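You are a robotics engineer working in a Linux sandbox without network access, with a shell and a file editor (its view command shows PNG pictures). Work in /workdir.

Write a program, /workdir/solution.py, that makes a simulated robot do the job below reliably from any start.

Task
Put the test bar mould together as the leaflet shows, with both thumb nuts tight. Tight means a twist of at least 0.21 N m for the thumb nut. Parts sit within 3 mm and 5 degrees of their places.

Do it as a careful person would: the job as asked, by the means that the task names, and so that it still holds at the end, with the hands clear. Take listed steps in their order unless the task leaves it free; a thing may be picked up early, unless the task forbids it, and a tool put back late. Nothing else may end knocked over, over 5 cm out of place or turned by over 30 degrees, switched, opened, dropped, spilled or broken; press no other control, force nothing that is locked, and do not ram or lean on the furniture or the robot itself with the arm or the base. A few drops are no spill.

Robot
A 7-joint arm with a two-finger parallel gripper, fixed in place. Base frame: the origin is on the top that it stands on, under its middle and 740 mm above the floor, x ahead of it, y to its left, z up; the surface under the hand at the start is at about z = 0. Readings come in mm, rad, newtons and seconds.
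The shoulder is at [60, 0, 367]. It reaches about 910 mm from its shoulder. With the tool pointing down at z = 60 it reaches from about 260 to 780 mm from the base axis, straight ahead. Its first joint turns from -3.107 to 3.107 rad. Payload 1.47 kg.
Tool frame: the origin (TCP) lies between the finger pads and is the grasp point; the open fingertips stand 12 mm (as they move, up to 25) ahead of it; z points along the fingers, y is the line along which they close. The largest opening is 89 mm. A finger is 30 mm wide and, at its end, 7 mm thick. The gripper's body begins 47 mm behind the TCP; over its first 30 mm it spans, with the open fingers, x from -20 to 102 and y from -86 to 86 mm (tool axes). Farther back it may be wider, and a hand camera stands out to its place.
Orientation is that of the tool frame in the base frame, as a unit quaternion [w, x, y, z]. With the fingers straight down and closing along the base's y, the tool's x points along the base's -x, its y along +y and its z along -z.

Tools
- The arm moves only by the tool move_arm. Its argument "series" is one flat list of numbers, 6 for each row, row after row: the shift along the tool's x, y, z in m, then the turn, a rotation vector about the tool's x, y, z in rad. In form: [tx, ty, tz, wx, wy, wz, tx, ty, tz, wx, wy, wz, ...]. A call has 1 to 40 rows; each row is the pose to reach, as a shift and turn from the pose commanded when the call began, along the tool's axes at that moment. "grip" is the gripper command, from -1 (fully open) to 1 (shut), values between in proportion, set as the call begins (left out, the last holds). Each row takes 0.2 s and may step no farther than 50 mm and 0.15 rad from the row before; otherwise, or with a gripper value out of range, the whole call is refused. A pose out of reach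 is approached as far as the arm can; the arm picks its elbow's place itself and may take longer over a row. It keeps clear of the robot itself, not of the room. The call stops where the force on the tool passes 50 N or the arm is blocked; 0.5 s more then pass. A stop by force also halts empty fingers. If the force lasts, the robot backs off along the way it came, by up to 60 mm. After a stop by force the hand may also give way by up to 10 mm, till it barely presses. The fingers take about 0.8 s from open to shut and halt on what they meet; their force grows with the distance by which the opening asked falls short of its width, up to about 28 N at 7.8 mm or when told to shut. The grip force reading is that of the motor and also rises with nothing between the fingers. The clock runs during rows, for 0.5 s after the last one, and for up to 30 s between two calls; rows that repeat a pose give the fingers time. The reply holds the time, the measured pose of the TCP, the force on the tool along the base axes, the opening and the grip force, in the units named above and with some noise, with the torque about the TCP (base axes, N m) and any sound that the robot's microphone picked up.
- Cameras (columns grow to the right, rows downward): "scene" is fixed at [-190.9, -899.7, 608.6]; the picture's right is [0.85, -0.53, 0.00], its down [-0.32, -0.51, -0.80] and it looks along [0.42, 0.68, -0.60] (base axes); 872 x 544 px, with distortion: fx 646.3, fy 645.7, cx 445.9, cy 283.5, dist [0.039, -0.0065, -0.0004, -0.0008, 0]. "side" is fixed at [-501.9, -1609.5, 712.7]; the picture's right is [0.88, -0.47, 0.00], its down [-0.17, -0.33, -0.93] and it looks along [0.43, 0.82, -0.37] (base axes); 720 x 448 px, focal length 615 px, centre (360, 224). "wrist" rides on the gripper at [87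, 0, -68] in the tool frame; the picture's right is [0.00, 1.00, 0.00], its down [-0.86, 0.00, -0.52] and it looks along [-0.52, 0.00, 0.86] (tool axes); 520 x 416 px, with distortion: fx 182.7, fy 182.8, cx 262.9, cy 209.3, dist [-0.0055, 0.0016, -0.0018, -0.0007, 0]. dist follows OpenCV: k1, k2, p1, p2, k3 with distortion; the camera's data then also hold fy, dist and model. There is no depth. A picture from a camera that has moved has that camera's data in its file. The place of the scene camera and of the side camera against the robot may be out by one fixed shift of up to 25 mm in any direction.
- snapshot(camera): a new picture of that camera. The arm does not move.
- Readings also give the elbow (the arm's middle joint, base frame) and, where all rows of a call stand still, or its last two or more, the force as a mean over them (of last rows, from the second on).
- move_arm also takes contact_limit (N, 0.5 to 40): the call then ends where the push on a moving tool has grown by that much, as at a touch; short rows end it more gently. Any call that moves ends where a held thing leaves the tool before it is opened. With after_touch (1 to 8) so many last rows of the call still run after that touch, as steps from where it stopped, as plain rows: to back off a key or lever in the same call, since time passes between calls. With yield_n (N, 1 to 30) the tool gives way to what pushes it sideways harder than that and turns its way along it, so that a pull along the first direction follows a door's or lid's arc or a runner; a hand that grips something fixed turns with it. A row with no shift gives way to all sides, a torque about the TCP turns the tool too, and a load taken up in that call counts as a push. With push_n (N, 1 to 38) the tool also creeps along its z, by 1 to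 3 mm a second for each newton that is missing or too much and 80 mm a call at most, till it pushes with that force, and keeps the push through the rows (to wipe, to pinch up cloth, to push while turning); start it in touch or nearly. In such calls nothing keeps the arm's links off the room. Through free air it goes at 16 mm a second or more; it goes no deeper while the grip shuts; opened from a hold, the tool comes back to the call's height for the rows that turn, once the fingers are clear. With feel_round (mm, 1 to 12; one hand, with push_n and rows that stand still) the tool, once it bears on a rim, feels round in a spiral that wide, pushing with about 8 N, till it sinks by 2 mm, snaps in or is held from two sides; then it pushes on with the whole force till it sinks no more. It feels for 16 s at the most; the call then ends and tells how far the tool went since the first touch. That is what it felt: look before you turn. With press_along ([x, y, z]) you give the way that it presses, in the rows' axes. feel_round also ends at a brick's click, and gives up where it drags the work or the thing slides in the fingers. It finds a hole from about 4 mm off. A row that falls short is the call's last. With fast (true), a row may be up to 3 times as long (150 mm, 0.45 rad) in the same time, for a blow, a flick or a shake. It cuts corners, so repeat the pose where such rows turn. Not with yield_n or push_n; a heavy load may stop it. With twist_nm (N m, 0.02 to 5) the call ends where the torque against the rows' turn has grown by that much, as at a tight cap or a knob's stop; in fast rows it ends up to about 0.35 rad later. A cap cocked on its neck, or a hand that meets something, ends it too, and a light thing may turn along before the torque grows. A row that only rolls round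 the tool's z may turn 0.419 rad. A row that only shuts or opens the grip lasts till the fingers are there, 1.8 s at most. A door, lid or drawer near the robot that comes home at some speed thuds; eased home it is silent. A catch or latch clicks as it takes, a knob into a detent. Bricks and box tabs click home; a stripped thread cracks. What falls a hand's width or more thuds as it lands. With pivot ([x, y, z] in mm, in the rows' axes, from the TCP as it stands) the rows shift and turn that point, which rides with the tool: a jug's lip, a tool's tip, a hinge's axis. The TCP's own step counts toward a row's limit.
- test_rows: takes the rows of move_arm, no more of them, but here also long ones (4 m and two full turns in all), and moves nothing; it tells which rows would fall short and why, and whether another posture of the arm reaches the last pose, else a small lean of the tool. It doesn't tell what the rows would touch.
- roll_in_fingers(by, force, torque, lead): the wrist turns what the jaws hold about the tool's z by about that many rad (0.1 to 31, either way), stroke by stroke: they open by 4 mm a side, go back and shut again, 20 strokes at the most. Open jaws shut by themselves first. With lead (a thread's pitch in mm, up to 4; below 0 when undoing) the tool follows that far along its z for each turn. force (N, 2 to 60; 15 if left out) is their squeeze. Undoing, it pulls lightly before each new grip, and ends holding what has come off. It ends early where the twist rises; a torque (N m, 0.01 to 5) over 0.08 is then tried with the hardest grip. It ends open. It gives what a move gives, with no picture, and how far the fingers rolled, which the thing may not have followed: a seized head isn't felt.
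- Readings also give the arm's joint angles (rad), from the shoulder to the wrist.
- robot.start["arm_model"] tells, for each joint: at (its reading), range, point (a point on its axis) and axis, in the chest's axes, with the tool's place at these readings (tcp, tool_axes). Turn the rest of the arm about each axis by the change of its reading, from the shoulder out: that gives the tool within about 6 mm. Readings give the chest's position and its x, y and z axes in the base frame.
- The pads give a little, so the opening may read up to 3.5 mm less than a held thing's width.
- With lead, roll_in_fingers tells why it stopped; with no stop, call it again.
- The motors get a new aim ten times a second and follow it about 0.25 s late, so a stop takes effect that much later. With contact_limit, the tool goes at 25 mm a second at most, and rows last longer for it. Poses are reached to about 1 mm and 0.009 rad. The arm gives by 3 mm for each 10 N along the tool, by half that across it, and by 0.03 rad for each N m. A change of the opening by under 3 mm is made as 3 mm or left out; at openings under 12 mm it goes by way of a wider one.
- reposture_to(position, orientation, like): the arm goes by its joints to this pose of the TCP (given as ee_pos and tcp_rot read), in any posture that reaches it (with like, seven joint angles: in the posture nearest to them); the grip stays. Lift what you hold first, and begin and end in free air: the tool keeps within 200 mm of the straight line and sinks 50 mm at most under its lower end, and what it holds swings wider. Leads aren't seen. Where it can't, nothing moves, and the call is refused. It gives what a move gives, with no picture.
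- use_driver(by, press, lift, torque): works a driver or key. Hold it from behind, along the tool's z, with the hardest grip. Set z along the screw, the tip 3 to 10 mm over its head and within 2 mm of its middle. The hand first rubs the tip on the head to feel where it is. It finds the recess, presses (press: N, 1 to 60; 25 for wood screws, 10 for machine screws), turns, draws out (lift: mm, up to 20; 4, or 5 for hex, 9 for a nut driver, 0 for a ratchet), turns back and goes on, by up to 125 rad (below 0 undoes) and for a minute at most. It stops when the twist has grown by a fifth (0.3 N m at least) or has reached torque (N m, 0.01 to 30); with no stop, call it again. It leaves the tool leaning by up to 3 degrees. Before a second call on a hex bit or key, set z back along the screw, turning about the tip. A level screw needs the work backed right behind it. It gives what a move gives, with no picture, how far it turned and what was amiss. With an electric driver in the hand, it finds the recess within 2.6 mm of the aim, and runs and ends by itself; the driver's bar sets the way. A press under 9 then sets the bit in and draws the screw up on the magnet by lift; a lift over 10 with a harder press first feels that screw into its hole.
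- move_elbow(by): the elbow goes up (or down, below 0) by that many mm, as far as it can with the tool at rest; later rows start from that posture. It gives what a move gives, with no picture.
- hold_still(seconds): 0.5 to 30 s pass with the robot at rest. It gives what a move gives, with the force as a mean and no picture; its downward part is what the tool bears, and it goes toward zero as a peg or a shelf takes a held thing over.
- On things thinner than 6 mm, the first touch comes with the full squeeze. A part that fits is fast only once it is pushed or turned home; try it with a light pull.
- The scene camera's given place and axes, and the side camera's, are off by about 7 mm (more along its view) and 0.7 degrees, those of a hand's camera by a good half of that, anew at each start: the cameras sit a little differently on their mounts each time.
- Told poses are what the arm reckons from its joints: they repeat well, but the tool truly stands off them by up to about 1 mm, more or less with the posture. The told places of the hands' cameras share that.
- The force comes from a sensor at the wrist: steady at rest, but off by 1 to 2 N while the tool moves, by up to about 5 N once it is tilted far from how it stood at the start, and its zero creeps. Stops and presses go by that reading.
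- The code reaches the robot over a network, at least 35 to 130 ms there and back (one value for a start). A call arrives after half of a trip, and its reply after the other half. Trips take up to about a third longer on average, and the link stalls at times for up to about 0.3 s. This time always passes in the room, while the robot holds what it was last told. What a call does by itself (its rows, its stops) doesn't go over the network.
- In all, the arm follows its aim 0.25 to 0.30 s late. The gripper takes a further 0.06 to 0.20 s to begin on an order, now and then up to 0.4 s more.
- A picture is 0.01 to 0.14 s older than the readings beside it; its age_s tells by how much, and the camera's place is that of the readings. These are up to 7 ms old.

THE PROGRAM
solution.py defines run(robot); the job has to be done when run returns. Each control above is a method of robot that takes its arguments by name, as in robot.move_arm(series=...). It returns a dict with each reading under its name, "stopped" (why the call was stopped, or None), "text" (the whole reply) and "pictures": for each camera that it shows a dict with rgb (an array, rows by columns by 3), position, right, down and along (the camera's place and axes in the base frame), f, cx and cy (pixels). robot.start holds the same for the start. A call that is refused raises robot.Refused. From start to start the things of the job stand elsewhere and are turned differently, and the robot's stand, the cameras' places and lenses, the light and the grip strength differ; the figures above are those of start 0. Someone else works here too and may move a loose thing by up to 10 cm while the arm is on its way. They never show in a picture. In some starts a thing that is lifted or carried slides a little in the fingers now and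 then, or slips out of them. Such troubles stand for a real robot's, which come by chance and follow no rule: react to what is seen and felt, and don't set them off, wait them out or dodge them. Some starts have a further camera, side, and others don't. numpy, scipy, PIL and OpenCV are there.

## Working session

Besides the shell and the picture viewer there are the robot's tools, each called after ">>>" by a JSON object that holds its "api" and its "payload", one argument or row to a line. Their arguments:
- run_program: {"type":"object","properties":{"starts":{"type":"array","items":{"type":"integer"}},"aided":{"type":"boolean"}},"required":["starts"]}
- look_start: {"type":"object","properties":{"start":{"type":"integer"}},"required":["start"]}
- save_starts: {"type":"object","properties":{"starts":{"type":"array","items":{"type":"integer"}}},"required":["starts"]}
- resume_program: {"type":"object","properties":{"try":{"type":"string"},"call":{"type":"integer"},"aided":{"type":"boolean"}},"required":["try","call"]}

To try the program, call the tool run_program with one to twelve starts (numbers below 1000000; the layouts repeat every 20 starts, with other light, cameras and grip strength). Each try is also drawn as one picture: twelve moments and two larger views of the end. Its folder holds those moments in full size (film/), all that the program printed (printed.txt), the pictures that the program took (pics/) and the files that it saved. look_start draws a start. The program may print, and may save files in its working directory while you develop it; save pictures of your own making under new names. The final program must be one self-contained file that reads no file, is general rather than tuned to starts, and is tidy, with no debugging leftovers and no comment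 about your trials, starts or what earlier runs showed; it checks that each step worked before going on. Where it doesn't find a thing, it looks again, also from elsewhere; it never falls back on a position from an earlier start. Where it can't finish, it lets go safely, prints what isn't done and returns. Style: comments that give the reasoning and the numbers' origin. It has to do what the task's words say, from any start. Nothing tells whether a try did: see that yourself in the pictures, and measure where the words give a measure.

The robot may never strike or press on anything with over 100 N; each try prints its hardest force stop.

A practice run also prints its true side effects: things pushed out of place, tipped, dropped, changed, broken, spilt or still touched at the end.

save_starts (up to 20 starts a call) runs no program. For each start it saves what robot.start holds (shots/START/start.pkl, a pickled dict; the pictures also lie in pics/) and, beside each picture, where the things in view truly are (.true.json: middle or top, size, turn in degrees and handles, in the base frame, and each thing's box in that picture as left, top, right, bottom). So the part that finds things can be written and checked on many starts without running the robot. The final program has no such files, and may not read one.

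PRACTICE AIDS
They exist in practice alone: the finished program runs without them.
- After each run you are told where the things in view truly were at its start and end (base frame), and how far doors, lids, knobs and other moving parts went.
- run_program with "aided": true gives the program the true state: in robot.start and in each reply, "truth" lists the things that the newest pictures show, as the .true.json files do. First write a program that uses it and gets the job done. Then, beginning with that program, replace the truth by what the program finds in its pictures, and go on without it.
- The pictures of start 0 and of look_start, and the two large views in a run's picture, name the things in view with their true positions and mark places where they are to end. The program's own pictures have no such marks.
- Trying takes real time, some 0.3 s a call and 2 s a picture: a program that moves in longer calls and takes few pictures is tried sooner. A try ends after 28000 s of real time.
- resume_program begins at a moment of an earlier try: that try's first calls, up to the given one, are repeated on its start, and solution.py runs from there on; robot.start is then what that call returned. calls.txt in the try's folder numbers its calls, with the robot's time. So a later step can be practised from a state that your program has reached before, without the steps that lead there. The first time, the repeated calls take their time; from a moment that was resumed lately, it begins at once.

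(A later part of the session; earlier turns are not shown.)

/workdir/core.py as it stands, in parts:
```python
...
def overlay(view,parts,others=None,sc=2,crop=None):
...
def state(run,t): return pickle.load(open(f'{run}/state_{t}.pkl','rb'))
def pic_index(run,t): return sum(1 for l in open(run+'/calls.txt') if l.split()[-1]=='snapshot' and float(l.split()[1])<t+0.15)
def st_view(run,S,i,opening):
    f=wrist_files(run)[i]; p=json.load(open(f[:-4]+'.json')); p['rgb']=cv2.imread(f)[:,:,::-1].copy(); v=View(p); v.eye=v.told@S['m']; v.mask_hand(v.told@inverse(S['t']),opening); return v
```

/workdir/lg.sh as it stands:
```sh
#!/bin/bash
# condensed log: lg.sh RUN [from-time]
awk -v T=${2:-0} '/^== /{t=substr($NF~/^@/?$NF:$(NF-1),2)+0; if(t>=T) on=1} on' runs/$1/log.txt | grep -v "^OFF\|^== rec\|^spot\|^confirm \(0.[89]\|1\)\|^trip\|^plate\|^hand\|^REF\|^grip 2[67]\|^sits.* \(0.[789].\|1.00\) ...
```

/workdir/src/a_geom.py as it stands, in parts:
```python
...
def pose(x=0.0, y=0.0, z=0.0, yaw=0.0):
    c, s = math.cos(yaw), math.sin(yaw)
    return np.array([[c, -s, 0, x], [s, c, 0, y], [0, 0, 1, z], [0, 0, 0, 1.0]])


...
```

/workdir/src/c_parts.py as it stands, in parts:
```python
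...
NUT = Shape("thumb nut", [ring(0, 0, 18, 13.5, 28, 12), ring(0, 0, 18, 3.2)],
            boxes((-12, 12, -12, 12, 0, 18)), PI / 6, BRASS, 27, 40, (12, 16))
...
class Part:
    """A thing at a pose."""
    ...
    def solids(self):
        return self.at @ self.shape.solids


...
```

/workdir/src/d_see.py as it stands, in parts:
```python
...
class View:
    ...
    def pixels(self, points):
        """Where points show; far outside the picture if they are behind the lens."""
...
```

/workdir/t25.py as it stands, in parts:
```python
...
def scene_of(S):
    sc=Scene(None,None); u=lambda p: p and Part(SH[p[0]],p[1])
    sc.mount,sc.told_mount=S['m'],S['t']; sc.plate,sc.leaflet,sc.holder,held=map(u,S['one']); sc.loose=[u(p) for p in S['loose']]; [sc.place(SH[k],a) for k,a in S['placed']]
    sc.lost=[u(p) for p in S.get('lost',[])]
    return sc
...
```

```bash
cd /workdir && cat src/g_*.py; cat dev_run.py
```

```text
# ------------------------------------------------------------------- the job

# How far a held part may seem off in its own axes: the camera's place is good to
# about 1 mm, and the part can slide and swing between the pads.
IN_HAND = (1, 1.5, 1, 0.002, 0.015, 0.003)
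# Larger slides (down) and swings (about the line between the pads) to search from.
SLIDES = list(itertools.product((0, 3, 6, 9), (0, -0.1, 0.1, -0.2, 0.2)))
# The height at which each kind first meets the mould on its way down.
ENTRY = {BAR: STUD_TOP, STRAP: STUD_TOP, NUT: STUD_TOP - 1.5, DIVIDER: PLATE_TOP + BAR_HEIGHT,
         BLOCK: PLATE_TOP + BAR_HEIGHT}
# Chamfers catch an error of about a millimetre. If a part does not go in, it is
# tried again and turned a little; on a second visit, moved that much to each side.
NUDGES = ([pose(), pose(), pose(yaw=0.015), pose(yaw=-0.015)],
          [pose(), pose(1.3), pose(-1.3), pose(0, 1.3), pose(0, -1.3)])
# Forces in N: the least that the sensor tells in a move, a sure touch, and a push
# that beats the friction on a pin.
LIGHT_TOUCH, TOUCH, PUSH = 3.5, 5.0, 13.0
# Twists in N m. The task asks for 0.21; a third more covers the sensor's error.
TIGHT, TWIST_STOP = 0.28, 0.32
RUN_DOWN = 2 * PI * THREAD_LENGTH / THREAD_PITCH


class Job:
    def __init__(self, robot):
        self.arm = Arm(robot)
        self.robot = robot  #dev
        self.scene = Scene(robot, self.arm)
        self.planner = Planner(self.arm, self.scene)
        # The held part and its plan, and the tool's pose in its frame: as it was
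        # grasped, and as last seen.
        self.held = self.plan = self.grasp = self.hold = None
        self.attempts, self.rolled = 0, 0.0

    def note_hold(self, part, hold=None):
        self.held, self.hold = part, hold
        self.arm.load, self.arm.width = (inverse(hold) @ part.shape.solids, part.shape.width) if part else (boxes(), 0)

    def over(self, tool, height=None):
        """A tool pose, raised till all that the hand carries is at a height."""
        short = (height or self.scene.headroom()) - lowest(tool @ self.arm.carried())
        return shifted(tool, z=max(0, short))

    def travel(self, *line):
        """Go to the carrying height over the first of some tool poses, ready to go through them."""
        try:
            self.arm.travel(self.scene.obstacles(), self.over(backed_off(line[0])), *line)
        except Setback:
            if not self.arm.has_lost_load():
                self.planner.shunned.append(line[0])
            raise

    def rise(self):
        """Up to the carrying height, by way of a side step if the slab is above."""
        low = backed_off(self.arm.aim)
        top = self.over(low)
        for reach, way in itertools.product((0, 25, 50, 90), np.arange(8) * PI / 4):
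            x, y = reach * math.cos(way), reach * math.sin(way)
            corners = [low, shifted(low, x, y), shifted(top, x, y)]
            if all(clearance(tool @ self.arm.load, SLAB) > 4 for tool in steps_through(corners, 15, 1)):
                self.arm.move(*(corners if reach else [low, top]), step=15)
                return

    def lower(self, target, force):
        """Down to a little under a tool pose, till the push has grown by a force;
        gives how far short of the pose that was."""
        self.arm.move(shifted(target, z=-1.5), step=2, contact_limit=force)
        return self.arm.tool[2, 3] - target[2, 3]

    # ---- taking and putting down

    def approach(self, part, hold):
        """Go over a loose part, look at it, and come down to a tool pose in its frame."""
        planned = part.at @ hold
        self.travel(planned)
        view = self.scene.look()
        self.scene.confirm(view, part)
        if distance(planned, part.at @ hold) > 5:
            raise Setback("the %s lies differently than planned for" % part.shape.name)
        target = view.to_arm @ part.at @ hold
        entry = backed_off(target)
        self.arm.move(self.over(entry), self.over(entry, max(50, highest(part.solids) + 10)), step=15)
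        # A fingertip may come to rest on what the part lies on.
        if not self.arm.move(entry, target, step=5, contact_limit=6) and self.arm.tool[2, 3] > target[2, 3] + 2.5:
            print(self.arm.stopped)  #dev
            self.planner.shunned.append(planned)
            self.scene.lose(part)
            raise Setback("the fingers did not get to the %s" % part.shape.name)

    def take(self, plan):
        """Pick a part up. It is looked at from above and again between the open
        fingers, since someone may move it while the hand is on its way."""
        arm, scene, (part, start, hold, _) = self.arm, self.scene, plan
        shape, part.at = part.shape, start
        self.approach(part, hold)
        view, start = scene.look(), part.at
        scene.confirm(view, part, AS_SEEN)
        held_at = inverse(part.at) @ view.tool
        part.at = shifted(start, *(part.at - start)[:2, 3])
        if np.abs(held_at[:2, 3] - hold[:2, 3]).max() > 3.5:
            raise Setback("the %s has shifted" % shape.name)
        arm.grip(0)
        print('grip %.1f' % arm.opening, arm.force, six(inverse(hold) @ held_at))  #dev
        if abs(arm.opening - shape.width) > PAD_GIVE:
            arm.grip(shape.opening)
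            scene.lose(part)
            raise Setback("the fingers missed the %s" % shape.name)
        # Closing centres the part and squares it to the pads.
        self.plan, self.attempts = plan, 0
        self.grasp = shifted(hold, *(held_at - hold)[:3, 3] * [1, 0, 1])
        self.note_hold(part, self.grasp)
        scene.loose.remove(part)
        self.rise()

    def look_in_hand(self):
        """A picture that tells the held part's place between the fingers."""
        part, view = self.held, self.scene.look(past_load=False)
        starts = [shifted(view.tool @ tilted(swing) @ inverse(self.grasp), z=-slide)
                  for slide, swing in SLIDES]
        refit(part, [view], IN_HAND, boxes(), starts, 0.88)
        print('hand', six(self.grasp @ inverse(view.tool) @ part.at), '%.2f %d' % match(part, [view], boxes()), end=' ')  #dev
        self.note_hold(part, inverse(part.at) @ view.tool)
        if distance(self.grasp, self.hold) > 2.5:
            self.grasp = self.hold
        view.mask(part.solids)
        return view

    def release(self, at):
        """Let go of the held part, which is now at a pose, and give it."""
        part = self.held
        self.arm.grip(part.shape.opening)
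        self.note_hold(None)
        part.at = at
        self.scene.loose.append(part)
        self.rise()
        return part

    def set_down(self, places):
        """Put the held part at the easiest of some places in the plate's frame."""
        scene, part = self.scene, self.held
        # The hold is known to some mm only, so the fingertips may seem to reach under the part.
        raised = shifted(scene.plate.at, z=4)
        for _, place in self.planner.best_places(part.shape, places, raised, self.hold, scene.around()):
            at = scene.plate.at @ place
            self.travel(at @ self.hold)
            self.arm.move(shifted(at @ self.hold, z=25), step=15)
            # It may have slid down in the fingers by some mm.
            if self.lower(shifted(at @ self.hold, z=-2), LIGHT_TOUCH) < 14:
                # A tall part topples if it is pressed down, or if the fingers snap off it.
                self.arm.move(shifted(self.arm.aim, z=1.5))
                self.arm.grip(self.arm.opening + 1.2)
                self.release(at)
                if at[2, 2] < 0.5:
                    # It has been turned over, and a new look has to tell how it stands now.
                    part.shape, part.at = part.shape.onto, at @ part.shape.turn
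                    scene.lose(part)
                return
            self.rise()
        raise Setback("no place was found to put the %s down" % part.shape.name)

    def put_aside(self):
        part = self.held
        turnings = (False, True) if isinstance(part.shape, Tipped) else (False,)
        self.set_down([place for turning in turnings for place in self.planner.spare_places(part, turning)])

    def drag(self, part):
        """Draw a flat part to a better place, with a fingertip on its top."""
        arm = self.arm
        arm.grip(0)
        hold, shift = self.planner.drag(part)
        print('drag', show(part.at), six(hold), shift.round())  #dev
        self.approach(part, shifted(hold, z=4))
        self.lower(shifted(arm.aim, z=-7), TOUCH)
        # The arm gives about 2 mm under the 9 N or so that hold the part.
        pressing = shifted(arm.aim, z=-2.5)
        arm.move(pressing, shifted(pressing, *shift), step=8)
        print('drawn', show(arm.tool), arm.force, arm.stopped)  #dev
        self.rise()
        part.at = shifted(part.at, *shift)
        self.scene.lose(part)

    def fetch(self, shape, goals):
        """Take a part so that it can go to one of the goals. One that has fallen over
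        is first turned upright, and one that lies badly moved to a better place."""
        scene, planner = self.scene, self.planner
        for _ in range(8):
            scene.search(shape)
            # One that has fallen comes first: it may be in the way of the others.
            fallen = [part for part in scene.lying(shape) if part.shape is not shape or part.at[2, 3] > PLATE_TOP - 3]
            parts = fallen[:1] or scene.lying(shape)
            if not parts:
                raise Setback("no %s was found" % shape.name)
            self.arm.grip(parts[0].shape.opening)
            upright = parts[0].shape is shape
            plan = planner.choose(parts, goals if upright else planner.spare_places(parts[0], True), not upright)
            if plan and upright:
                self.take(plan)
                return
            plan = plan or planner.choose(parts, planner.spare_places(parts[0]))
            if plan:
                self.take(plan)
                self.set_down([(0, plan.goal)])
            else:
                self.drag(min(parts, key=lambda part: np.linalg.norm(part.at[:3, 3] - SHOULDER)))
        raise Setback("no way was found to take the %s" % shape.name)

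    # ---- putting in

    def measure(self, views):
        """Add a picture to those of this visit to the mould, and give the mould's
        pose as the arm would reach it."""
        views.append(self.look_in_hand())
        return views[-1].to_arm @ self.scene.mould_in([views[0], views[-1]][:len(views)])

    def insert(self, goal):
        """Lower the held part to a pose in the plate's frame, at or over its seat. The
        first look is from over the plate's middle, where edges show on both sides,
        and a little farther from the robot, where the arm has more room."""
        arm, shape, views = self.arm, self.held.shape, []
        aside = self.scene.plate.at @ shifted(goal, x=-goal[0, 3]) @ self.hold
        outward = aside[:2, 3] - SHOULDER[:2]
        arm.travel(self.scene.obstacles(), self.over(shifted(aside, *(25 * outward / np.linalg.norm(outward)))))
        plate, depth = self.measure(views), ENTRY[shape] - goal[2, 3]
        self.travel(plate @ goal @ self.hold)
        for index, nudge in enumerate(NUDGES[self.attempts > 1]):
            if not arm.move(plate @ pose(z=depth + 5) @ goal @ self.hold, step=5, contact_limit=TOUCH + 2):
                raise Setback("something lies over the %s's place" % shape.name)
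            plate = self.measure(views)
            lower = self.hook_in if shape is DIVIDER else self.slip_on
            short = lower(plate @ goal @ nudge, depth)
            print('in short %.1f' % short, arm.force, six(inverse(plate @ goal) @ arm.tool @ inverse(self.hold)), bool(arm.stopped))  #dev
            # After a stop, the hand eases off by up to 2.5 mm. A part that keeps ending
            # a little higher may hang lower than it seems; the look afterwards will tell.
            if short < min(4 + 3 * index, depth / 2.4):
                return
            arm.move(shifted(arm.aim, z=depth + 5 - short), step=10)
        raise Setback("the %s did not go in" % shape.name)

    def slip_on(self, at, depth):
        """Lower a part with holes onto its pins; gives how far short of `at` it ends."""
        arm, target = self.arm, at @ self.hold
        arm.move(shifted(target, z=depth + 4))
        short = self.lower(target, TOUCH)
        print('down %.1f' % short, end=' ')  #dev
        # Feeling round is for a part on the rim: one on a pin would drag the plate.
        if short > depth - 2.5:
            arm.feel(3, PUSH - 3)
            target[:2, 3], short = arm.tool[:2, 3], arm.tool[2, 3] - target[2, 3]
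            print('feel %.1f' % short, arm.stopped and arm.stopped[16:50], end=' ')  #dev
        return self.lower(target, PUSH) if 3.5 < short < depth - 2.5 else short

    def hook_in(self, at, depth):
        """Lower a divider into its slots. It has little play lengthwise and would swing
        in the fingers if one end caught. So one end goes in first, well clear of its
        slot's back, and slides up to that; then the other end comes down."""
        arm, hand, others = self.arm, hand_boxes(DIVIDER.width), self.scene.solids()

        def dipped(end, along, up, share=1.0):
            # Tilted by 0.11 rad, the ends are 14 mm apart in height; the low one goes 7 mm in.
            corner = pose(end * DIVIDER.length / 2, 0, 7)
            tilt = corner @ tilted(0.11 * end * share) @ inverse(corner)
            return at @ pose(end * along, 0, depth - 7 + up) @ tilt @ self.hold

        ends = sorted((1, -1), key=lambda end: self.planner.effort(dipped(end, 0, 0), hand, others))
        end = next((end for end in ends if arm.can_move(dipped(end, -3, 11), dipped(end, -3, 0),
                                                        dipped(end, 2, 0), at @ self.hold)), None)
        if end is None:
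            arm.shunned.append(arm.joints)
            raise Setback("the arm has no room to tilt the divider")
        arm.move(dipped(end, -3, 11), step=10)
        if not arm.move(dipped(end, -3, 0), step=1.5, contact_limit=3.5):
            caught = (arm.tool - dipped(end, -3, 0))[2, 3]
            if caught > 3:
                print('low end caught', end=' ')  #dev
                return depth - 7 + caught
        # The sensor's noise can end a move early; the back is about 1 mm beyond the middle position.
        for _ in range(2):
            arm.move(dipped(end, 4.5, 0), step=0.5, contact_limit=3)
            # It stays 0.3 mm into the touch, so that the arm's slack can't take it away.
            along = end * at[:3, 0] @ (arm.tool - dipped(end, 0, 0))[:3, 3] + 0.3
            if along > -1:
                break
        print('end', end, 'along %.1f' % along, bool(arm.stopped), end=' ')  #dev
        arm.move(*[dipped(end, along, 0, share) for share in np.linspace(5 / 6, 0, 6)], contact_limit=4)
        print('level', bool(arm.stopped), end=' ')  #dev
        # With both ends in, it goes back to the middle of its play.
        return self.lower(at @ pose(end * (along - 1.3)) @ self.hold, TOUCH + 2)

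    def fill(self, shape, seat):
        """Bring a part to its seat. A nut is let go where its thread begins, and a
        divider may be let go part way in if the slab leaves the hand no room."""
        scene = self.scene
        lifts = {NUT: [THREAD_LENGTH], DIVIDER: [0, 4, 8, 12, 15]}.get(shape, [0])
        goals = shape.alike([(z / 3, pose(z=z) @ seat) for z in lifts])
        if self.held and self.attempts != 1:
            # It was on its way to a spare place, or has twice failed to go in with this hold.
            self.planner.shunned.append(scene.plate.at @ self.plan.goal @ self.plan.hold)
            self.attempts = 0
            self.put_aside()
        if not self.held:
            self.fetch(shape, goals)
        self.attempts += 1
        self.insert(self.plan.goal)
        rest = goals[0][1]
        part = self.release(scene.plate.at @ rest)
        if not scene.seated(part, rest, [scene.look()]):
            raise Setback("the %s does not sit in its place" % shape.name)
        scene.loose.remove(part)
        scene.place(shape, seat)

    def roll_nut(self, start, end, quick):
        """One stroke between two tool poses; gives the twist on the nut at its end."""
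        arm = self.arm
        # Rows may roll fast only if they do nothing else, and a stop leaves the tool a little off the axis.
        on_axis = start @ pose(yaw=heading(inverse(start) @ arm.aim))
        if not np.allclose(on_axis, arm.aim):
            arm.move(on_axis)
        arm.move(start, turn=0.41)
        zero = arm.torque[2]
        arm.grip(0)
        print('grip %.1f' % arm.opening, arm.force, '%.2f' % (arm.torque[2] - zero), end=' ')  #dev
        if abs(arm.opening - NUT.width) > PAD_GIVE:
            raise Setback("the fingers missed the nut")
        arm.move(end, turn=0.41 if quick else 0.08, twist_nm=TWIST_STOP / 2 if quick else TWIST_STOP)
        self.rolled += max(0.5, angle_between(start, arm.tool))
        print('roll %.1f' % self.rolled, show(arm.tool), arm.force, '%.2f' % (arm.torque[2] - zero), arm.stopped, end=' ')  #dev
        if arm.stopped:
            # A stop lets the arm's spring relax; this winds it up again.
            arm.move(arm.aim @ pose(yaw=0.03))
        print('%.2f' % (arm.torque[2] - zero))  #dev
        return arm.torque[2] - zero

    def tighten(self, seat):
        """Screw a nut down, stroke by stroke, till the wrist measures the twist.
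        The strokes are plain rows, which keep the tool on the stud's axis."""
        arm, scene = self.arm, self.scene
        arm.grip(NUT.opening)
        line = self.planner.stroke(seat)
        self.travel(*line)
        view = scene.look()
        stud = view.to_arm @ scene.mould_in([view]) @ seat
        start, end = (shifted(tool, *(stud - scene.plate.at @ seat)[:3, 3]) for tool in line)
        arm.move(self.over(start))
        if not arm.move(start, step=4, contact_limit=TOUCH):
            raise Setback("the fingers did not get round the nut")
        twisted = 0.0
        while twisted < TIGHT:
            if self.rolled > 2.2 * RUN_DOWN:
                raise Setback("the nut turns on and on")
            try:
                # A stop takes 0.3 s, so the pace is slow wherever the nut may be nearly down.
                twisted = self.roll_nut(start, end, self.rolled < RUN_DOWN - 6 and twisted < 0.1)
            finally:
                arm.grip(NUT.opening)
        self.rise()
        if not scene.seated(Part(NUT, scene.plate.at @ seat), seat, [scene.look()]):
            raise Setback("the nut is not down on its strap")

    # ---- the whole

    def get_clear(self):
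        """Get the hand back into free air, and take note of a part that has fallen."""
        arm, part = self.arm, self.held
        if arm.has_lost_load():
            part.at = arm.tool @ inverse(self.hold)
            print('! dropped', part.shape.name, part.at[:3, 3].round())  #dev
            self.scene.lost.append(part)
            self.note_hold(None)
        if lowest(arm.aim @ arm.carried()) < self.scene.headroom() - 5:
            self.rise()

    def recover(self):
        self.get_clear()
        if self.scene.mould_in_doubt:
            self.scene.find_mould_again()

    def persist(self, step, *arguments):
        """Do a step, and again after each setback."""
        self.arm.shunned, self.planner.shunned, self.rolled = [], [], 0.0
        for attempt in range(12):
            try:
                if attempt:
                    self.recover()
                return step(*arguments)
            except (Setback, self.arm.robot.Refused) as trouble:
                print("Trying again:", trouble)
                dump(self, 'setback')  #dev
        raise Setback("it went wrong twelve times")

    def complete(self, shape, places):
        """Do one step of the leaflet, till a look from all sides finds it done."""
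        for _ in range(4):
            for seat in self.scene.vacant(shape, places):
                dump(self, shape.name)  #dev
                self.persist(self.fill, shape, seat)
                if shape is NUT:
                    dump(self, 'tighten')  #dev
                    self.persist(self.tighten, seat)
            # A nut has been looked at once tight, and must not be pulled at.
            if shape is not NUT:
                dump(self, 'inspect')  #dev
                self.persist(self.scene.inspect, shape)
            if not self.scene.vacant(shape, places):
                return
        raise Setback("one would not stay in its place")

    def put_down_here(self):
        """The last resort: straight down to a touch, and open."""
        self.lower(at_height(self.arm.aim, self.arm.carried(), 0), TOUCH)
        self.release(self.arm.tool @ inverse(self.hold))

    def let_go(self):
        """Leave things safe: a held part on the table, the hand open and clear."""
        for step in (self.put_aside, self.put_aside, self.put_down_here, None):
            with contextlib.suppress(Setback, self.arm.robot.Refused):
                self.get_clear()
                if self.held and step:
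                    step()


def run(robot):
    job, steps = Job(robot), seats()
    try:
        job.scene.survey()
        while steps:
            if any(kind is steps[min(1, len(steps) - 1)][0] for kind, _ in job.scene.placed) and len(steps) > 1 or not job.scene.vacant(*steps[0]) and TAG not in ('inspect', 'tighten'): steps.pop(0); continue  #dev
            if TAG == 'tighten': job.persist(job.tighten, job.scene.placed[-1][1])  #dev
            job.complete(*steps[0])
            steps.pop(0)
        print("Done.")
    except (Setback, robot.Refused) as trouble:
        job.let_go()
        print("Not done: the %s (%s)." % (", ".join(shape.name + "s" for shape, _ in steps), trouble))
    except SystemExit:  #dev
        pass  #dev

import pickle, base64, re
STATE = None; TAG = ''; JOB = []
import builtins, io
def print(*a, **k):
    f = io.StringIO(); builtins.print(*a, **k, file=f); t = f.getvalue()
    open('log.txt', 'a').write(t)
    if t.startswith(('Not', 'Done', '! slip', '! uns')): builtins.print(t[:150].rstrip())
class Counted:
    refs = 0; truths = []
    def __init__(s, r): s.r, s.start, s.Refused, s.time, s.truth = r, r.start, r.Refused, r.start['time_s'], {}; s.last = r.start
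    def __getattr__(s, n):
        def f(**k):
            try: out = getattr(s.r, n)(**k)
            except s.Refused as e:
                s.refs += 1; s.refs < 8 and print('REF', *([np.round(k['position']), np.round(k['like'], 1), np.round(s.last['joint angles'], 1)] if 'like' in k else [n, str(e)[:200]])); raise
            if 'left the tool' in str(out.get('stopped')) or n != 'test_rows' and re.search('thud|click|crack|sound|heard', out.get('text', '')): print('! slip?', n, out['time_s'], np.round(s.last['ee_pos']), np.round(out['ee_pos']), out['finger_gap'], re.findall('.{0,20}(?:thud|click|crack|sound|heard).{0,30}', out['text']))
            if n == 'reposture_to' and (out['stopped'] or np.abs(np.array(out['joint angles']) - k['like']).max() > 0.25): print('OFF', np.round(s.last['joint angles'], 2), 'like', np.round(k['like'], 2), 'got', np.round(out['joint angles'], 2), np.round(k['position']), np.round(out['ee_pos']))
            if n == 'snapshot': s.truths = (s.truths + [out.get('truth', [])])[-3:]
            s.time = out.get('time_s', s.time); s.last = out if 'joint angles' in out else s.last
            return out
        return f
SH = {s.name: s for s in (PLATE, HOLDER, LEAFLET, *[x for v in STANCES.values() for x in v + [v[1].onto]])}
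def dump(job, tag=''):
    sc = job.scene; d = lambda p: p and (p.shape.name, p.at)
    pickle.dump(dict(m=sc.mount, t=sc.told_mount, one=[d(p) for p in (sc.plate, sc.leaflet, sc.holder, job.held)], loose=[d(p) for p in sc.loose],
                     placed=[(k.name, a) for k, a in sc.placed], aim=job.arm.aim, lost=[d(p) for p in sc.lost], opening=job.arm.opening, attempts=job.attempts, hold=job.hold, tag=tag, table=job.arm.table, plan=job.plan and tuple(job.plan)[1:]), open('state_%.1f.pkl' % job.robot.time, 'wb'))
    print('== %s @%.1f' % (tag, job.robot.time), job.robot.refs or ''); job.robot.refs = 0
def restore(job):
    s = pickle.loads(base64.b64decode(STATE)); sc = job.scene; u = lambda p: p and Part(SH[p[0]], p[1])
    sc.mount, sc.told_mount, job.arm.aim, job.hold = s['m'], s['t'], s['aim'], s['hold']
    sc.plate, sc.leaflet, sc.holder, job.held = map(u, s['one']); sc.loose = [u(p) for p in s['loose']]; [sc.place(SH[k], a) for k, a in s['placed']]
    global TAG; TAG = s.get('tag', ''); job.note_hold(job.held, job.hold); job.plan = s.get('plan') and Plan(job.held, *s['plan'])
    job.grasp = job.hold; sc.survey = lambda: None; sc.lost = [u(p) for p in s.get('lost', [])]; job.attempts = s.get('attempts', 0)
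    sc.outline_table(); sc.note_fixtures()
    if s.get('table') is not None: job.arm.table = s['table']
    if TAG == 'setback': job.recover()
_Job = Job
def Job(robot):
    if STATE: robot.start.setdefault('arm_model', {'range': RANGE})
    job = _Job(Counted(robot)); JOB.append(job)
    if STATE: restore(job)
    return job
_recognise = Scene.recognise
def recognise(self, kind, views, centre, radius, expected=None):
    R = _recognise(self, kind, views, centre, radius, expected); job = JOB[0]; dump(job, 'rec')
    pickle.dump((kind.name, len(views), centre, radius, expected and (expected.shape.name, expected.at), job.robot.truths), open('rec_%.1f.pkl' % job.robot.time, 'wb'))
    T = {tuple(t['centre']): t for T in job.robot.truths for t in T if kind.name.split()[-1] in t['name']}
    known = [carry(p.at, [0, 0, kind.height / 2]) for p in self.loose] + [carry(self.plate.at @ a, [0, 0, kind.height / 2]) for k, a in self.placed]
    print('  true', [(list(map(int, c)), int(t['yaw']), t.get('tilt')) for c, t in T.items() if min([np.linalg.norm(k - c) for k in known], default=99) > 5], 'found', R and R[0].solids[0][:3, 3].round())
    return R
Scene.recognise = recognise
```

```bash
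cd /workdir && cat t43.py t41.py core.py | head -120; ls runs | tail -20
```

```text
from t41 import *
import io,contextlib
for pat in sys.argv[2:]:
  for f in sorted(glob.glob('runs/%s*/rec_*.pkl'%pat),key=lambda f:(f.split('/')[1],float(f.split('_')[-1][:-4]))):
    run,t=f.split('/')[1],float(f.split('_')[-1][:-4]); k=pickle.load(open(f,'rb'))
    if sys.argv[1]!='all' and not any(w in k[0] for w in sys.argv[1].split(',')): continue
    sc,kind,V,c,r,e,T=rec(run,t); t0=time.time(); o=io.StringIO()
    with contextlib.redirect_stdout(o): R=sc.recognise(kind,V,c,r,e)
    s=o.getvalue(); s=re.findall(r"\('(\d+)', '[^']*', '([\d.]+)'",s)
    print(run[4:],t,kind.name[-5:],r,[(list(map(int,t['centre'])),t.get('tilt')) for t in T],'->',R and (R[0].shape.name[:7],R[0].solids[0][:3,3].round().tolist(),int(math.degrees(math.acos(min(1,R[0].at[2,2]))))),s,'%.0fs'%(time.time()-t0),flush=True)
from t26 import *
def rec(run,t):
    run='runs/'+run; S=state(run,t); sc=scene_of(S); k,n,c,r,e,T=pickle.load(open('%s/rec_%.1f.pkl'%(run,t),'rb'))
    i=pic_index(run,t+0.11); V=[st_view(run,S,j,S['opening']) for j in range(i-n,i)]
    kind=SH[k]; T={tuple(t['centre']):t for X in T for t in X if kind.name.split()[-1] in t['name']}
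    known=[carry(p.at,[0,0,kind.height/2]) for p in sc.loose]+[carry(sc.plate.at@a,[0,0,kind.height/2]) for _,a in sc.placed]
    T=[t for c_,t in T.items() if min([np.linalg.norm(k-c_) for k in known],default=99)>5]
    return sc,kind,V,c,r,e and Part(SH[e[0]],e[1]),T
if __name__=='__main__':
    rows=[]
    for a in sys.argv[1:]:
        run,t=a.split('@'); sc,kind,V,c,r,e,T=rec(run,float(t)); print(a,[(t['centre'],t['yaw'],t.get('tilt')) for t in T],[v.eye[:3,3].round() for v in V])
        R=debug(sc,kind,V,c,r,4)
        rows.append(sheet(V,R[:1],sc,T[0]['centre'] if T else (*c,20),50,4))
    cv2.imwrite('v/a.png',np.vstack(rows))
import glob,pickle
for _f in sorted(glob.glob('/workdir/src/[a-y]_*.py')): exec(compile(open(_f).read(),_f,'exec'))
np.set_printoptions(precision=3,suppress=True,linewidth=170)
def overlay(view,parts,others=None,sc=2,crop=None):
    im=cv2.resize(view.rgb[:,:,::-1],None,fx=sc,fy=sc,interpolation=cv2.INTER_CUBIC)
    m=cv2.resize(view.clear,None,fx=sc,fy=sc,interpolation=cv2.INTER_NEAREST)
    cs,_=cv2.findContours(m,cv2.RETR_LIST,cv2.CHAIN_APPROX_NONE); cv2.drawContours(im,cs,-1,(255,0,255),1)
    for p in parts:
        o=joined(solids_of(q for q in parts if q is not p),boxes() if others is None else others)
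        pl,f,n,w=view.edges(p,1.5,o); at=view.pixels(carry(p.at,pl)); ok=(np.abs(((at-f)*n).sum(1))<1)&(w>.3)
        for u,k in zip(at,ok): cv2.circle(im,tuple(int(round(x*16)) for x in (u+.5)*sc-.5),16,(0,255,0) if k else (0,0,255),-1,cv2.LINE_AA,4)
    if crop: im=im[crop[1]*sc:crop[3]*sc,crop[0]*sc:crop[2]*sc]
    return im
import json,os
NOM=np.eye(4); NOM[:3,:3]=np.array([[0,1,0],[-0.8563,0,-0.5165],[-0.5165,0,0.8563]]).T; NOM[:3,3]=[86.6,0,-68]
def load_view(png,opening=89,mount=None):
    p=json.load(open(png[:-4]+'.json')); p['rgb']=cv2.imread(png)[:,:,::-1].copy(); v=View(p)
    if mount is not None: v.eye=v.told@mount
    if 'wrist' in png: v.mask_hand(v.told@inverse(NOM),opening)
    return v
def wrist_files(run): return sorted(glob.glob(run+'/pics/*_wrist.png'),key=lambda f:int(os.path.basename(f).split('_')[0]))[1:]
def show(a): return '(%.1f,%.1f,%.1f|%.1f)'%(*a[:3,3],math.degrees(heading(a)))
NAMES={'slotted end bar':BAR,'clamp strap':STRAP,'divider strip':DIVIDER,'stop block':BLOCK,'thumb nut':NUT}
PLATES={1:(240,150,-90),5:(550,-240,180),7:(240,50,-90),9:(240,-150,-90),10:(240,-200,-90),15:(240,-150,-90)}
def truth(i):
    T={}
    for c in ['scene','wrist','side']:
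        for t in json.load(open(f'/workdir/shots/{i%20}/pics/000_{c}.true.json'))['things']: T[(t['name'],tuple(t['centre']))]=t
    P=[];plate=leaf=None
    for t in T.values():
        x,y=t['centre'][:2]; a=math.radians(t['yaw'])
        if t['name'] in NAMES:
            sh=NAMES[t['name']]; P.append(Part(sh,pose(x,y,HOLDER_FLOOR if sh is DIVIDER else 0,a+(PI/2 if sh in (BAR,STRAP) else 0))))
        if t['name']=='mould base plate': plate=Part(PLATE,pose(x,y,0,a))
        if t['name']=='leaflet': leaf=Part(LEAFLET,pose(x,y,0,a)@pose(0,-96.5))
    if plate is None: x,y,a=PLATES[i%20]; plate=Part(PLATE,pose(x,y,0,math.radians(a)))
    return plate,leaf,P
def start_of(run): return int(run.rstrip('/').split('start')[-1])
SH={s.name:s for s in (PLATE,HOLDER,LEAFLET,*[x for v in STANCES.values() for x in v+[v[1].onto]])}
def state(run,t): return pickle.load(open(f'{run}/state_{t}.pkl','rb'))
def pic_index(run,t): return sum(1 for l in open(run+'/calls.txt') if l.split()[-1]=='snapshot' and float(l.split()[1])<t+0.15)
def st_view(run,S,i,opening):
    f=wrist_files(run)[i]; p=json.load(open(f[:-4]+'.json')); p['rgb']=cv2.imread(f)[:,:,::-1].copy(); v=View(p); v.eye=v.told@S['m']; v.mask_hand(v.told@inverse(S['t']),opening); return v
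031_start14
031_start17
031_start2
031_start6
032_start12
032_start15
032_start16
032_start9
033_start16
034_start29
034_start32
034_start35
034_start36
035_start36
036_start36
037_start36
038_start25
038_start29
038_start38
038_start39
```

```bash
cd /workdir && timeout 550 python t43.py nut 038 2>&1 | cut -c1-260 | tail -50
```

```text
start25 2472.1 b nut 300 [([77, -486, 12], 47)] -> [] [] 6s
start25 2492.8 b nut 115 [([77, -486, 12], 47)] -> ('thumb n', [78.0, -489.0, 14.0], 41) [('26', '0.91')] 6s
start25 2523.5 b nut 300 [([77, -486, 12], 47)] -> [] [] 4s
start25 2569.0 b nut 300 [([77, -486, 12], 47)] -> [] [] 5s
start25 2585.7 b nut 300 [([77, -486, 12], 47)] -> ('thumb n', [77.0, -491.0, 14.0], 42) [('20', '0.86')] 6s
start25 2602.7 b nut 60 [([77, -486, 12], 47)] -> ('thumb n', [78.0, -489.0, 14.0], 42) [('30', '0.87')] 6s
start25 2621.1 b nut 115 [([77, -486, 12], 47)] -> ('thumb n', [79.0, -489.0, 14.0], 42) [('17', '0.85')] 8s
start29 917.0 b nut 115 [([654, -2052, -728], 47)] -> [] [] 8s
start29 934.9 b nut 300 [([654, -2052, -728], 47)] -> [] [] 6s
start29 953.0 b nut 300 [([654, -2052, -728], 47)] -> [] [] 4s
start29 977.6 b nut 300 [([654, -2052, -728], 47)] -> [] [] 5s
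start29 1143.0 b nut 115 [([654, -2052, -728], 47)] -> [] [] 7s
start29 1160.8 b nut 300 [([654, -2052, -728], 47)] -> [] [] 6s
start29 1183.8 b nut 300 [([654, -2052, -728], 47)] -> [] [] 6s
start29 1205.9 b nut 300 [([654, -2052, -728], 47)] -> [] [] 6s
start29 1229.0 b nut 115 [([654, -2052, -728], 47)] -> [] [] 7s
start29 1252.0 b nut 300 [([654, -2052, -728], 47)] -> [] [] 6s
start29 1274.7 b nut 300 [([654, -2052, -728], 47)] -> [] [] 6s
start29 1294.8 b nut 300 [([654, -2052, -728], 47)] -> [] [] 6s
start29 1314.9 b nut 115 [([654, -2052, -728], 47)] -> [] [] 8s
start29 1336.5 b nut 300 [([654, -2052, -728], 47)] -> [] [] 6s
start29 1353.5 b nut 300 [([654, -2052, -728], 47)] -> [] [] 6s
start29 1372.2 b nut 300 [([654, -2052, -728], 47)] -> [] [] 6s
start29 1387.6 b nut 115 [([654, -2052, -728], 47)] -> [] [] 8s
start29 1406.6 b nut 300 [([654, -2052, -728], 47)] -> [] [] 6s
start29 1428.6 b nut 300 [([654, -2052, -728], 47)] -> [] [] 5s
start29 1455.1 b nut 300 [([654, -2052, -728], 47)] -> [] [] 5s
start29 1483.2 b nut 115 [([654, -2052, -728], 47)] -> [] [] 8s
start29 1500.5 b nut 300 [([654, -2052, -728], 47)] -> [] [] 7s
start29 1516.3 b nut 300 [([654, -2052, -728], 47)] -> [] [] 8s
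start29 1536.1 b nut 300 [([654, -2052, -728], 47)] -> [] [] 7s
start29 1558.8 b nut 115 [([654, -2052, -728], 47)] -> [] [] 7s
start29 1578.9 b nut 300 [([654, -2052, -728], 47)] -> [] [] 6s
start29 1599.6 b nut 300 [([654, -2052, -728], 47)] -> [] [] 6s
start29 1628.0 b nut 300 [([654, -2052, -728], 47)] -> [] [] 6s
start29 1651.2 b nut 115 [([654, -2052, -728], 47)] -> [] [] 6s
start29 1673.1 b nut 300 [([654, -2052, -728], 47)] -> [] [] 5s
start29 1692.8 b nut 300 [([654, -2052, -728], 47)] -> [] [] 5s
start29 1714.4 b nut 300 [([654, -2052, -728], 47)] -> [] [] 5s
start29 1733.4 b nut 115 [([654, -2052, -728], 47)] -> [] [] 6s
start29 1754.7 b nut 300 [([654, -2052, -728], 47)] -> [] [] 5s
start29 1770.2 b nut 300 [([654, -2052, -728], 47)] -> [] [] 5s
start29 1790.8 b nut 300 [([654, -2052, -728], 47)] -> [] [] 6s
start29 1815.7 b nut 115 [([654, -2052, -728], 47)] -> [] [] 6s
start29 1832.5 b nut 300 [([654, -2052, -728], 47)] -> [] [] 7s
start29 1850.9 b nut 300 [([654, -2052, -728], 47)] -> [] [] 5s
start29 1868.2 b nut 300 [([654, -2052, -728], 47)] -> [] [] 7s
start29 1891.6 b nut 115 [([654, -2052, -728], 47)] -> [] [] 6s
start29 1909.0 b nut 300 [([654, -2052, -728], 47)] -> [] [] 6s
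start29 1929.5 b nut 300 [([654, -2052, -728], 47)] -> [] [] 6s
```

```bash
cd /workdir && timeout 550 python t43.py nut 038_start39 2>&1 | cut -c1-200 | head -12; W=200 ./lg.sh 038_start39 1040 | head -70
```

```text
start39 1058.0 b nut 115 [([403, 223, 12], 47)] -> ('thumb n', [403.0, 226.0, 14.0], 42) [('31', '0.90')] 9s
start39 1075.9 b nut 300 [([403, 223, 12], 47)] -> [] [] 6s
start39 1098.3 b nut 300 [([403, 223, 12], 47)] -> [] [] 6s
start39 1110.4 b nut 300 [([403, 223, 12], 47)] -> ('thumb n', [403.0, 225.0, 14.0], 41) [('24', '0.96')] 7s
start39 1184.2 b nut 115 [([403, 223, 12], 47)] -> ('thumb n', [403.0, 225.0, 14.0], 42) [('30', '0.85')] 9s
start39 1199.9 b nut 300 [([403, 223, 12], 47)] -> [] [] 8s
start39 1224.0 b nut 300 [([403, 223, 12], 47)] -> [] [] 8s
start39 1239.5 b nut 300 [([403, 223, 12], 47)] -> ('thumb n', [403.0, 225.0, 14.0], 42) [('35', '0.93')] 10s
start39 1295.8 b nut 115 [([418, -168, 59], 180), ([403, 223, 12], 47)] -> ('thumb n', [403.0, 225.0, 14.0], 42) [('36', '0.89')] 11s
start39 1313.1 b nut 300 [([418, -168, 59], 180), ([403, 223, 12], 47)] -> ('upturne', [417.0, -167.0, 55.0], 0) [('20', '0.81')] 7s
start39 1332.5 b nut 60 [([418, -168, 59], 180), ([403, 223, 12], 47)] -> ('upturne', [417.0, -167.0, 55.0], 0) [('34', '0.87'), ('13', '0.83')] 4s
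start39 1359.2 b nut 115 [([403, 223, 12], 47)] -> [] [] 5s
== setback @1047.1 
! dropped thumb nut [381. 136.  92.]
recognise thumb nut [381. 136.] 3 []
  true [([403, 223, 12], 107, 47)] found []
recognise thumb nut [ 502. -205.] 3 []
  true [([403, 223, 12], 107, 47)] found []
recognise thumb nut [ 750. -452.] 3 []
  true [([403, 223, 12], 107, 47)] found []
recognise thumb nut [254.  42.] 3 []
  true [([403, 223, 12], 107, 47)] found []
plan 2.2 thumb nut (227.4,163.7,-0.0|40.0) [1.84 0 -32.78|0 -0.150 0] (77.0,0.0,56.0|-150.0) 0
confirm 0.79 38 [-0.45 -1.13 0.00|-0 0 0] 1
down 7.0 feel 0.3 : it sank and bears again, or is h in short 0.3 [0.4 0.1 1.3] [1.92 0.39 0.31|-0.001 -0.003 0.001] True
sits thumb nut [0.05 0.29 0.20|0 -0.001 0] 0.42
sits thumb nut [-0.79 -0.91 3.48|0.002 -0.167 0] 0.50
TA: the thumb nut does not sit in its place
== setback @1167.8 
recognise thumb nut [381. 136.] 3 []
  true [([403, 223, 12], 107, 47)] found []
recognise thumb nut [ 502. -205.] 3 []
  true [([403, 223, 12], 107, 47)] found []
recognise thumb nut [ 750. -452.] 3 []
  true [([403, 223, 12], 107, 47)] found []
recognise thumb nut [254.  42.] 3 []
  true [([403, 223, 12], 107, 47)] found []
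plan 2.1 thumb nut (449.0,-150.9,59.4|-45.0) [0 0 -30.82|0 0 0] (77.0,0.0,56.0|-120.0) 0
confirm 0.69 39 [1.34 1.10 0.00|-0 0 -0] 1
confirm 0.57 40 [-1.08 -0.12 -0.45|-0 0 -0] 1
down 1.3 in short 1.3 [-0.2  0.   1.3] [0.62 0.02 1.35|0.004 0 -0.002] True
sits thumb nut [-0.54 0.80 8.60|-0 -0.081 -0] 0.59
sits thumb nut [0.47 0.49 -1.15|-0.001 0.003 0] 0.28
TA: the thumb nut does not sit in its place
== setback @1281.5 
recognise thumb nut [381. 136.] 3 []
  true [([418, -168, 59], 53, 180), ([403, 223, 12], 107, 47)] found []
recognise thumb nut [ 502. -205.] 3 [('18', 'umb nut', '0.84', '[417.00 -166.64 49.12|-0 0 0.362]')]
  true [([418, -168, 59], 53, 180), ([403, 223, 12], 107, 47)] found [ 417. -167.   55.]
recognise thumb nut [ 417. -167.] 3 [('32', 'umb nut', '0.88', '[417.46 -166.64 49.47|-0 0 0.182]'), ('11', 'umb nut', '0.83', '[417.97 -166.42 44.72|0.089 0.071 -2.211]')]
  true [([418, -168, 59], 53, 180), ([403, 223, 12], 107, 47)] found [ 417. -167.   55.]
plan 2.1 thumb nut (447.0,-150.7,54.6|14.8) [0 0 -30.82|0 0 0] (77.0,0.0,56.0|-120.0) 0
confirm 0.27 40 [0.35 -0.95 -0.00|0 -0 -0] 2
lost thumb nut (447.0,-150.7,54.6|14.8) 0.27 40
TA: a part is no longer where it was
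== setback @1345.4 
recognise thumb nut [ 447. -151.] 3 []
  true [([403, 223, 12], 107, 47)] found []
recognise thumb nut [ 502. -205.] 3 []
  true [([403, 223, 12], 107, 47)] found []
recognise thumb nut [ 750. -452.] 3 []
  true [([403, 223, 12], 107, 47)] found []
recognise thumb nut [254.  42.] 3 []
  true [([403, 223, 12], 107, 47)] found []
plan 4.8 upturned thumb nut (417.5,-166.6,49.5|-139.6) [-16.87 0 -27.31|0 1.120 0] (116.6,-185.5,13.5|72.3) 0
confirm 0.75 41 [0.84 0.39 0.00|0 -0 -0] 1
recognise thumb nut [ 447. -151.] 3 []
  true [([549, 3, 13], -178, 90), ([403, 223, 12], 107, 47)] found []
recognise thumb nut [550.   0.] 3 [('37', 'its rim', '0.83', '[548.92 3.49 -0.72|-0 -0 -1.542]')]
  true [([549, 3, 13], -178, 90), ([403, 223, 12], 107, 47)] found [549.   6.  14.]
recognise thumb nut [ 502. -205.] 3 []
  true [([403, 223, 12], 107, 47)] found []
recognise thumb nut [ 750. -452.] 3 []
  true [([403, 223, 12], 107, 47)] found []
recognise thumb nut [254.  42.] 3 []
  true [([403, 223, 12], 107, 47)] found []
plan 1.6 thumb nut on its rim (548.9,3.5,0.0|-88.4) [-21.49 0 -27.53|0 1.000 0] (119.8,-169.6,9.0|72.3) 0
confirm 0.68 54 [-0.15 0.06 -0.00|0 -0 0.003] 1
recognise thumb nut [ 447. -151.] 3 []
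  true [([551, -1, 9], -23, 0), ([403, 223, 12], 107, 47)] found []
recognise thumb nut [550.   0.] 3 [('30', 'umb nut', '0.95', '[549.78 -1.03 -0.84|-0.051 -0.025 -2.606]')]
  true [([551, -1, 9], -23, 0), ([403, 223, 12], 107, 47)] found [550.  -1.  10.]
```

```bash
cd /workdir && cat t26.py | head -60; cat > t48.py <<'E'
from t26 import *
run='runs/038_start39'; S=state(run,1167.8); sc=scene_of(S); i=pic_index(run,1167.9)
V=[st_view(run,S,j,40) for j in range(i-4,i)]
p=Part(NUT,sc.plate.at@pose(77,0,56))
rows=[]
for v in V:
    c=v.pixels(p.at[:3,3][None])[0].round().astype(int)
    a=cv2.resize(v.rgb[max(0,c[1]-45):c[1]+45,max(0,c[0]-45):c[0]+45,::-1],(360,360),interpolation=cv2.INTER_CUBIC)
    b=overlay(v,[p],sc.solids(*sc.loose),4,(c[0]-45,c[1]-45,c[0]+45,c[1]+45))
    rows.append(np.vstack([a,cv2.resize(b,(360,360))]))
cv2.imwrite('v/a.png',np.hstack(rows))
E
python t48.py
```

```text
from t33 import *
def debug(sc,kind,V,c,radius=115,top=6,extra=[]):
    others=joined(SLAB,sc.solids()); out=[]; V=sc.sifted(kind,V)
    field=EdgeField(V,np.array(c[:2],float),radius,kind.radius+25,np.arange(0,100,3.),others,3)
    for shape,at in [(s,at) for s in STANCES[kind] for at in seek_fallen(s,field,True)]+extra:
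            p=Part(shape,at); e=sc.evidence(p,V,others)[0]; sh,n=match(p,V,others); solid=joined(TABLE,FOOT,others)
            out.append((n*(sh-.55)+1000*any(at is a for _,a in extra),'%s %s -> %s e%.0f sh%.2f n%d gap%.1f low%.1f ov%.2f'%(shape.name[:14],at[:3,3].round(),six(p.at),e,sh,n,clearance(p.solids,solid),lowest(p.solids),overlap(p.solids,solid)),tint(p,V,others),p))
    out.sort(key=lambda o:-o[0])
    for o in out[:top]: print(o[1],o[2])
    return [o[3] for o in out]
if __name__=='__main__':
    sc,kind,c,V=load('032_start16',98.7,'recognise end bar [261. 162.]')
    debug(sc,kind,V,c,extra=[(BAR,twist([264.38,158.73,15.46,-0.557,0.052,0.169]))])
    # the divider that stood on end
    run='runs/032_start9'; S=state(run,771.2); sc=scene_of(S); i=pic_index(run,946.5)
    V=[st_view(run,S,k,33) for k in range(i-4,i-1)]; E=SH['divider on end']
    R=debug(sc,DIVIDER,V,(350,-350),extra=[(E,pose(350,-350,0,y)) for y in (0,PI/2)],top=5)
    cv2.imwrite('v/a.png',sheet(V,R[:1],sc,(350,-350,65),110,2))
```

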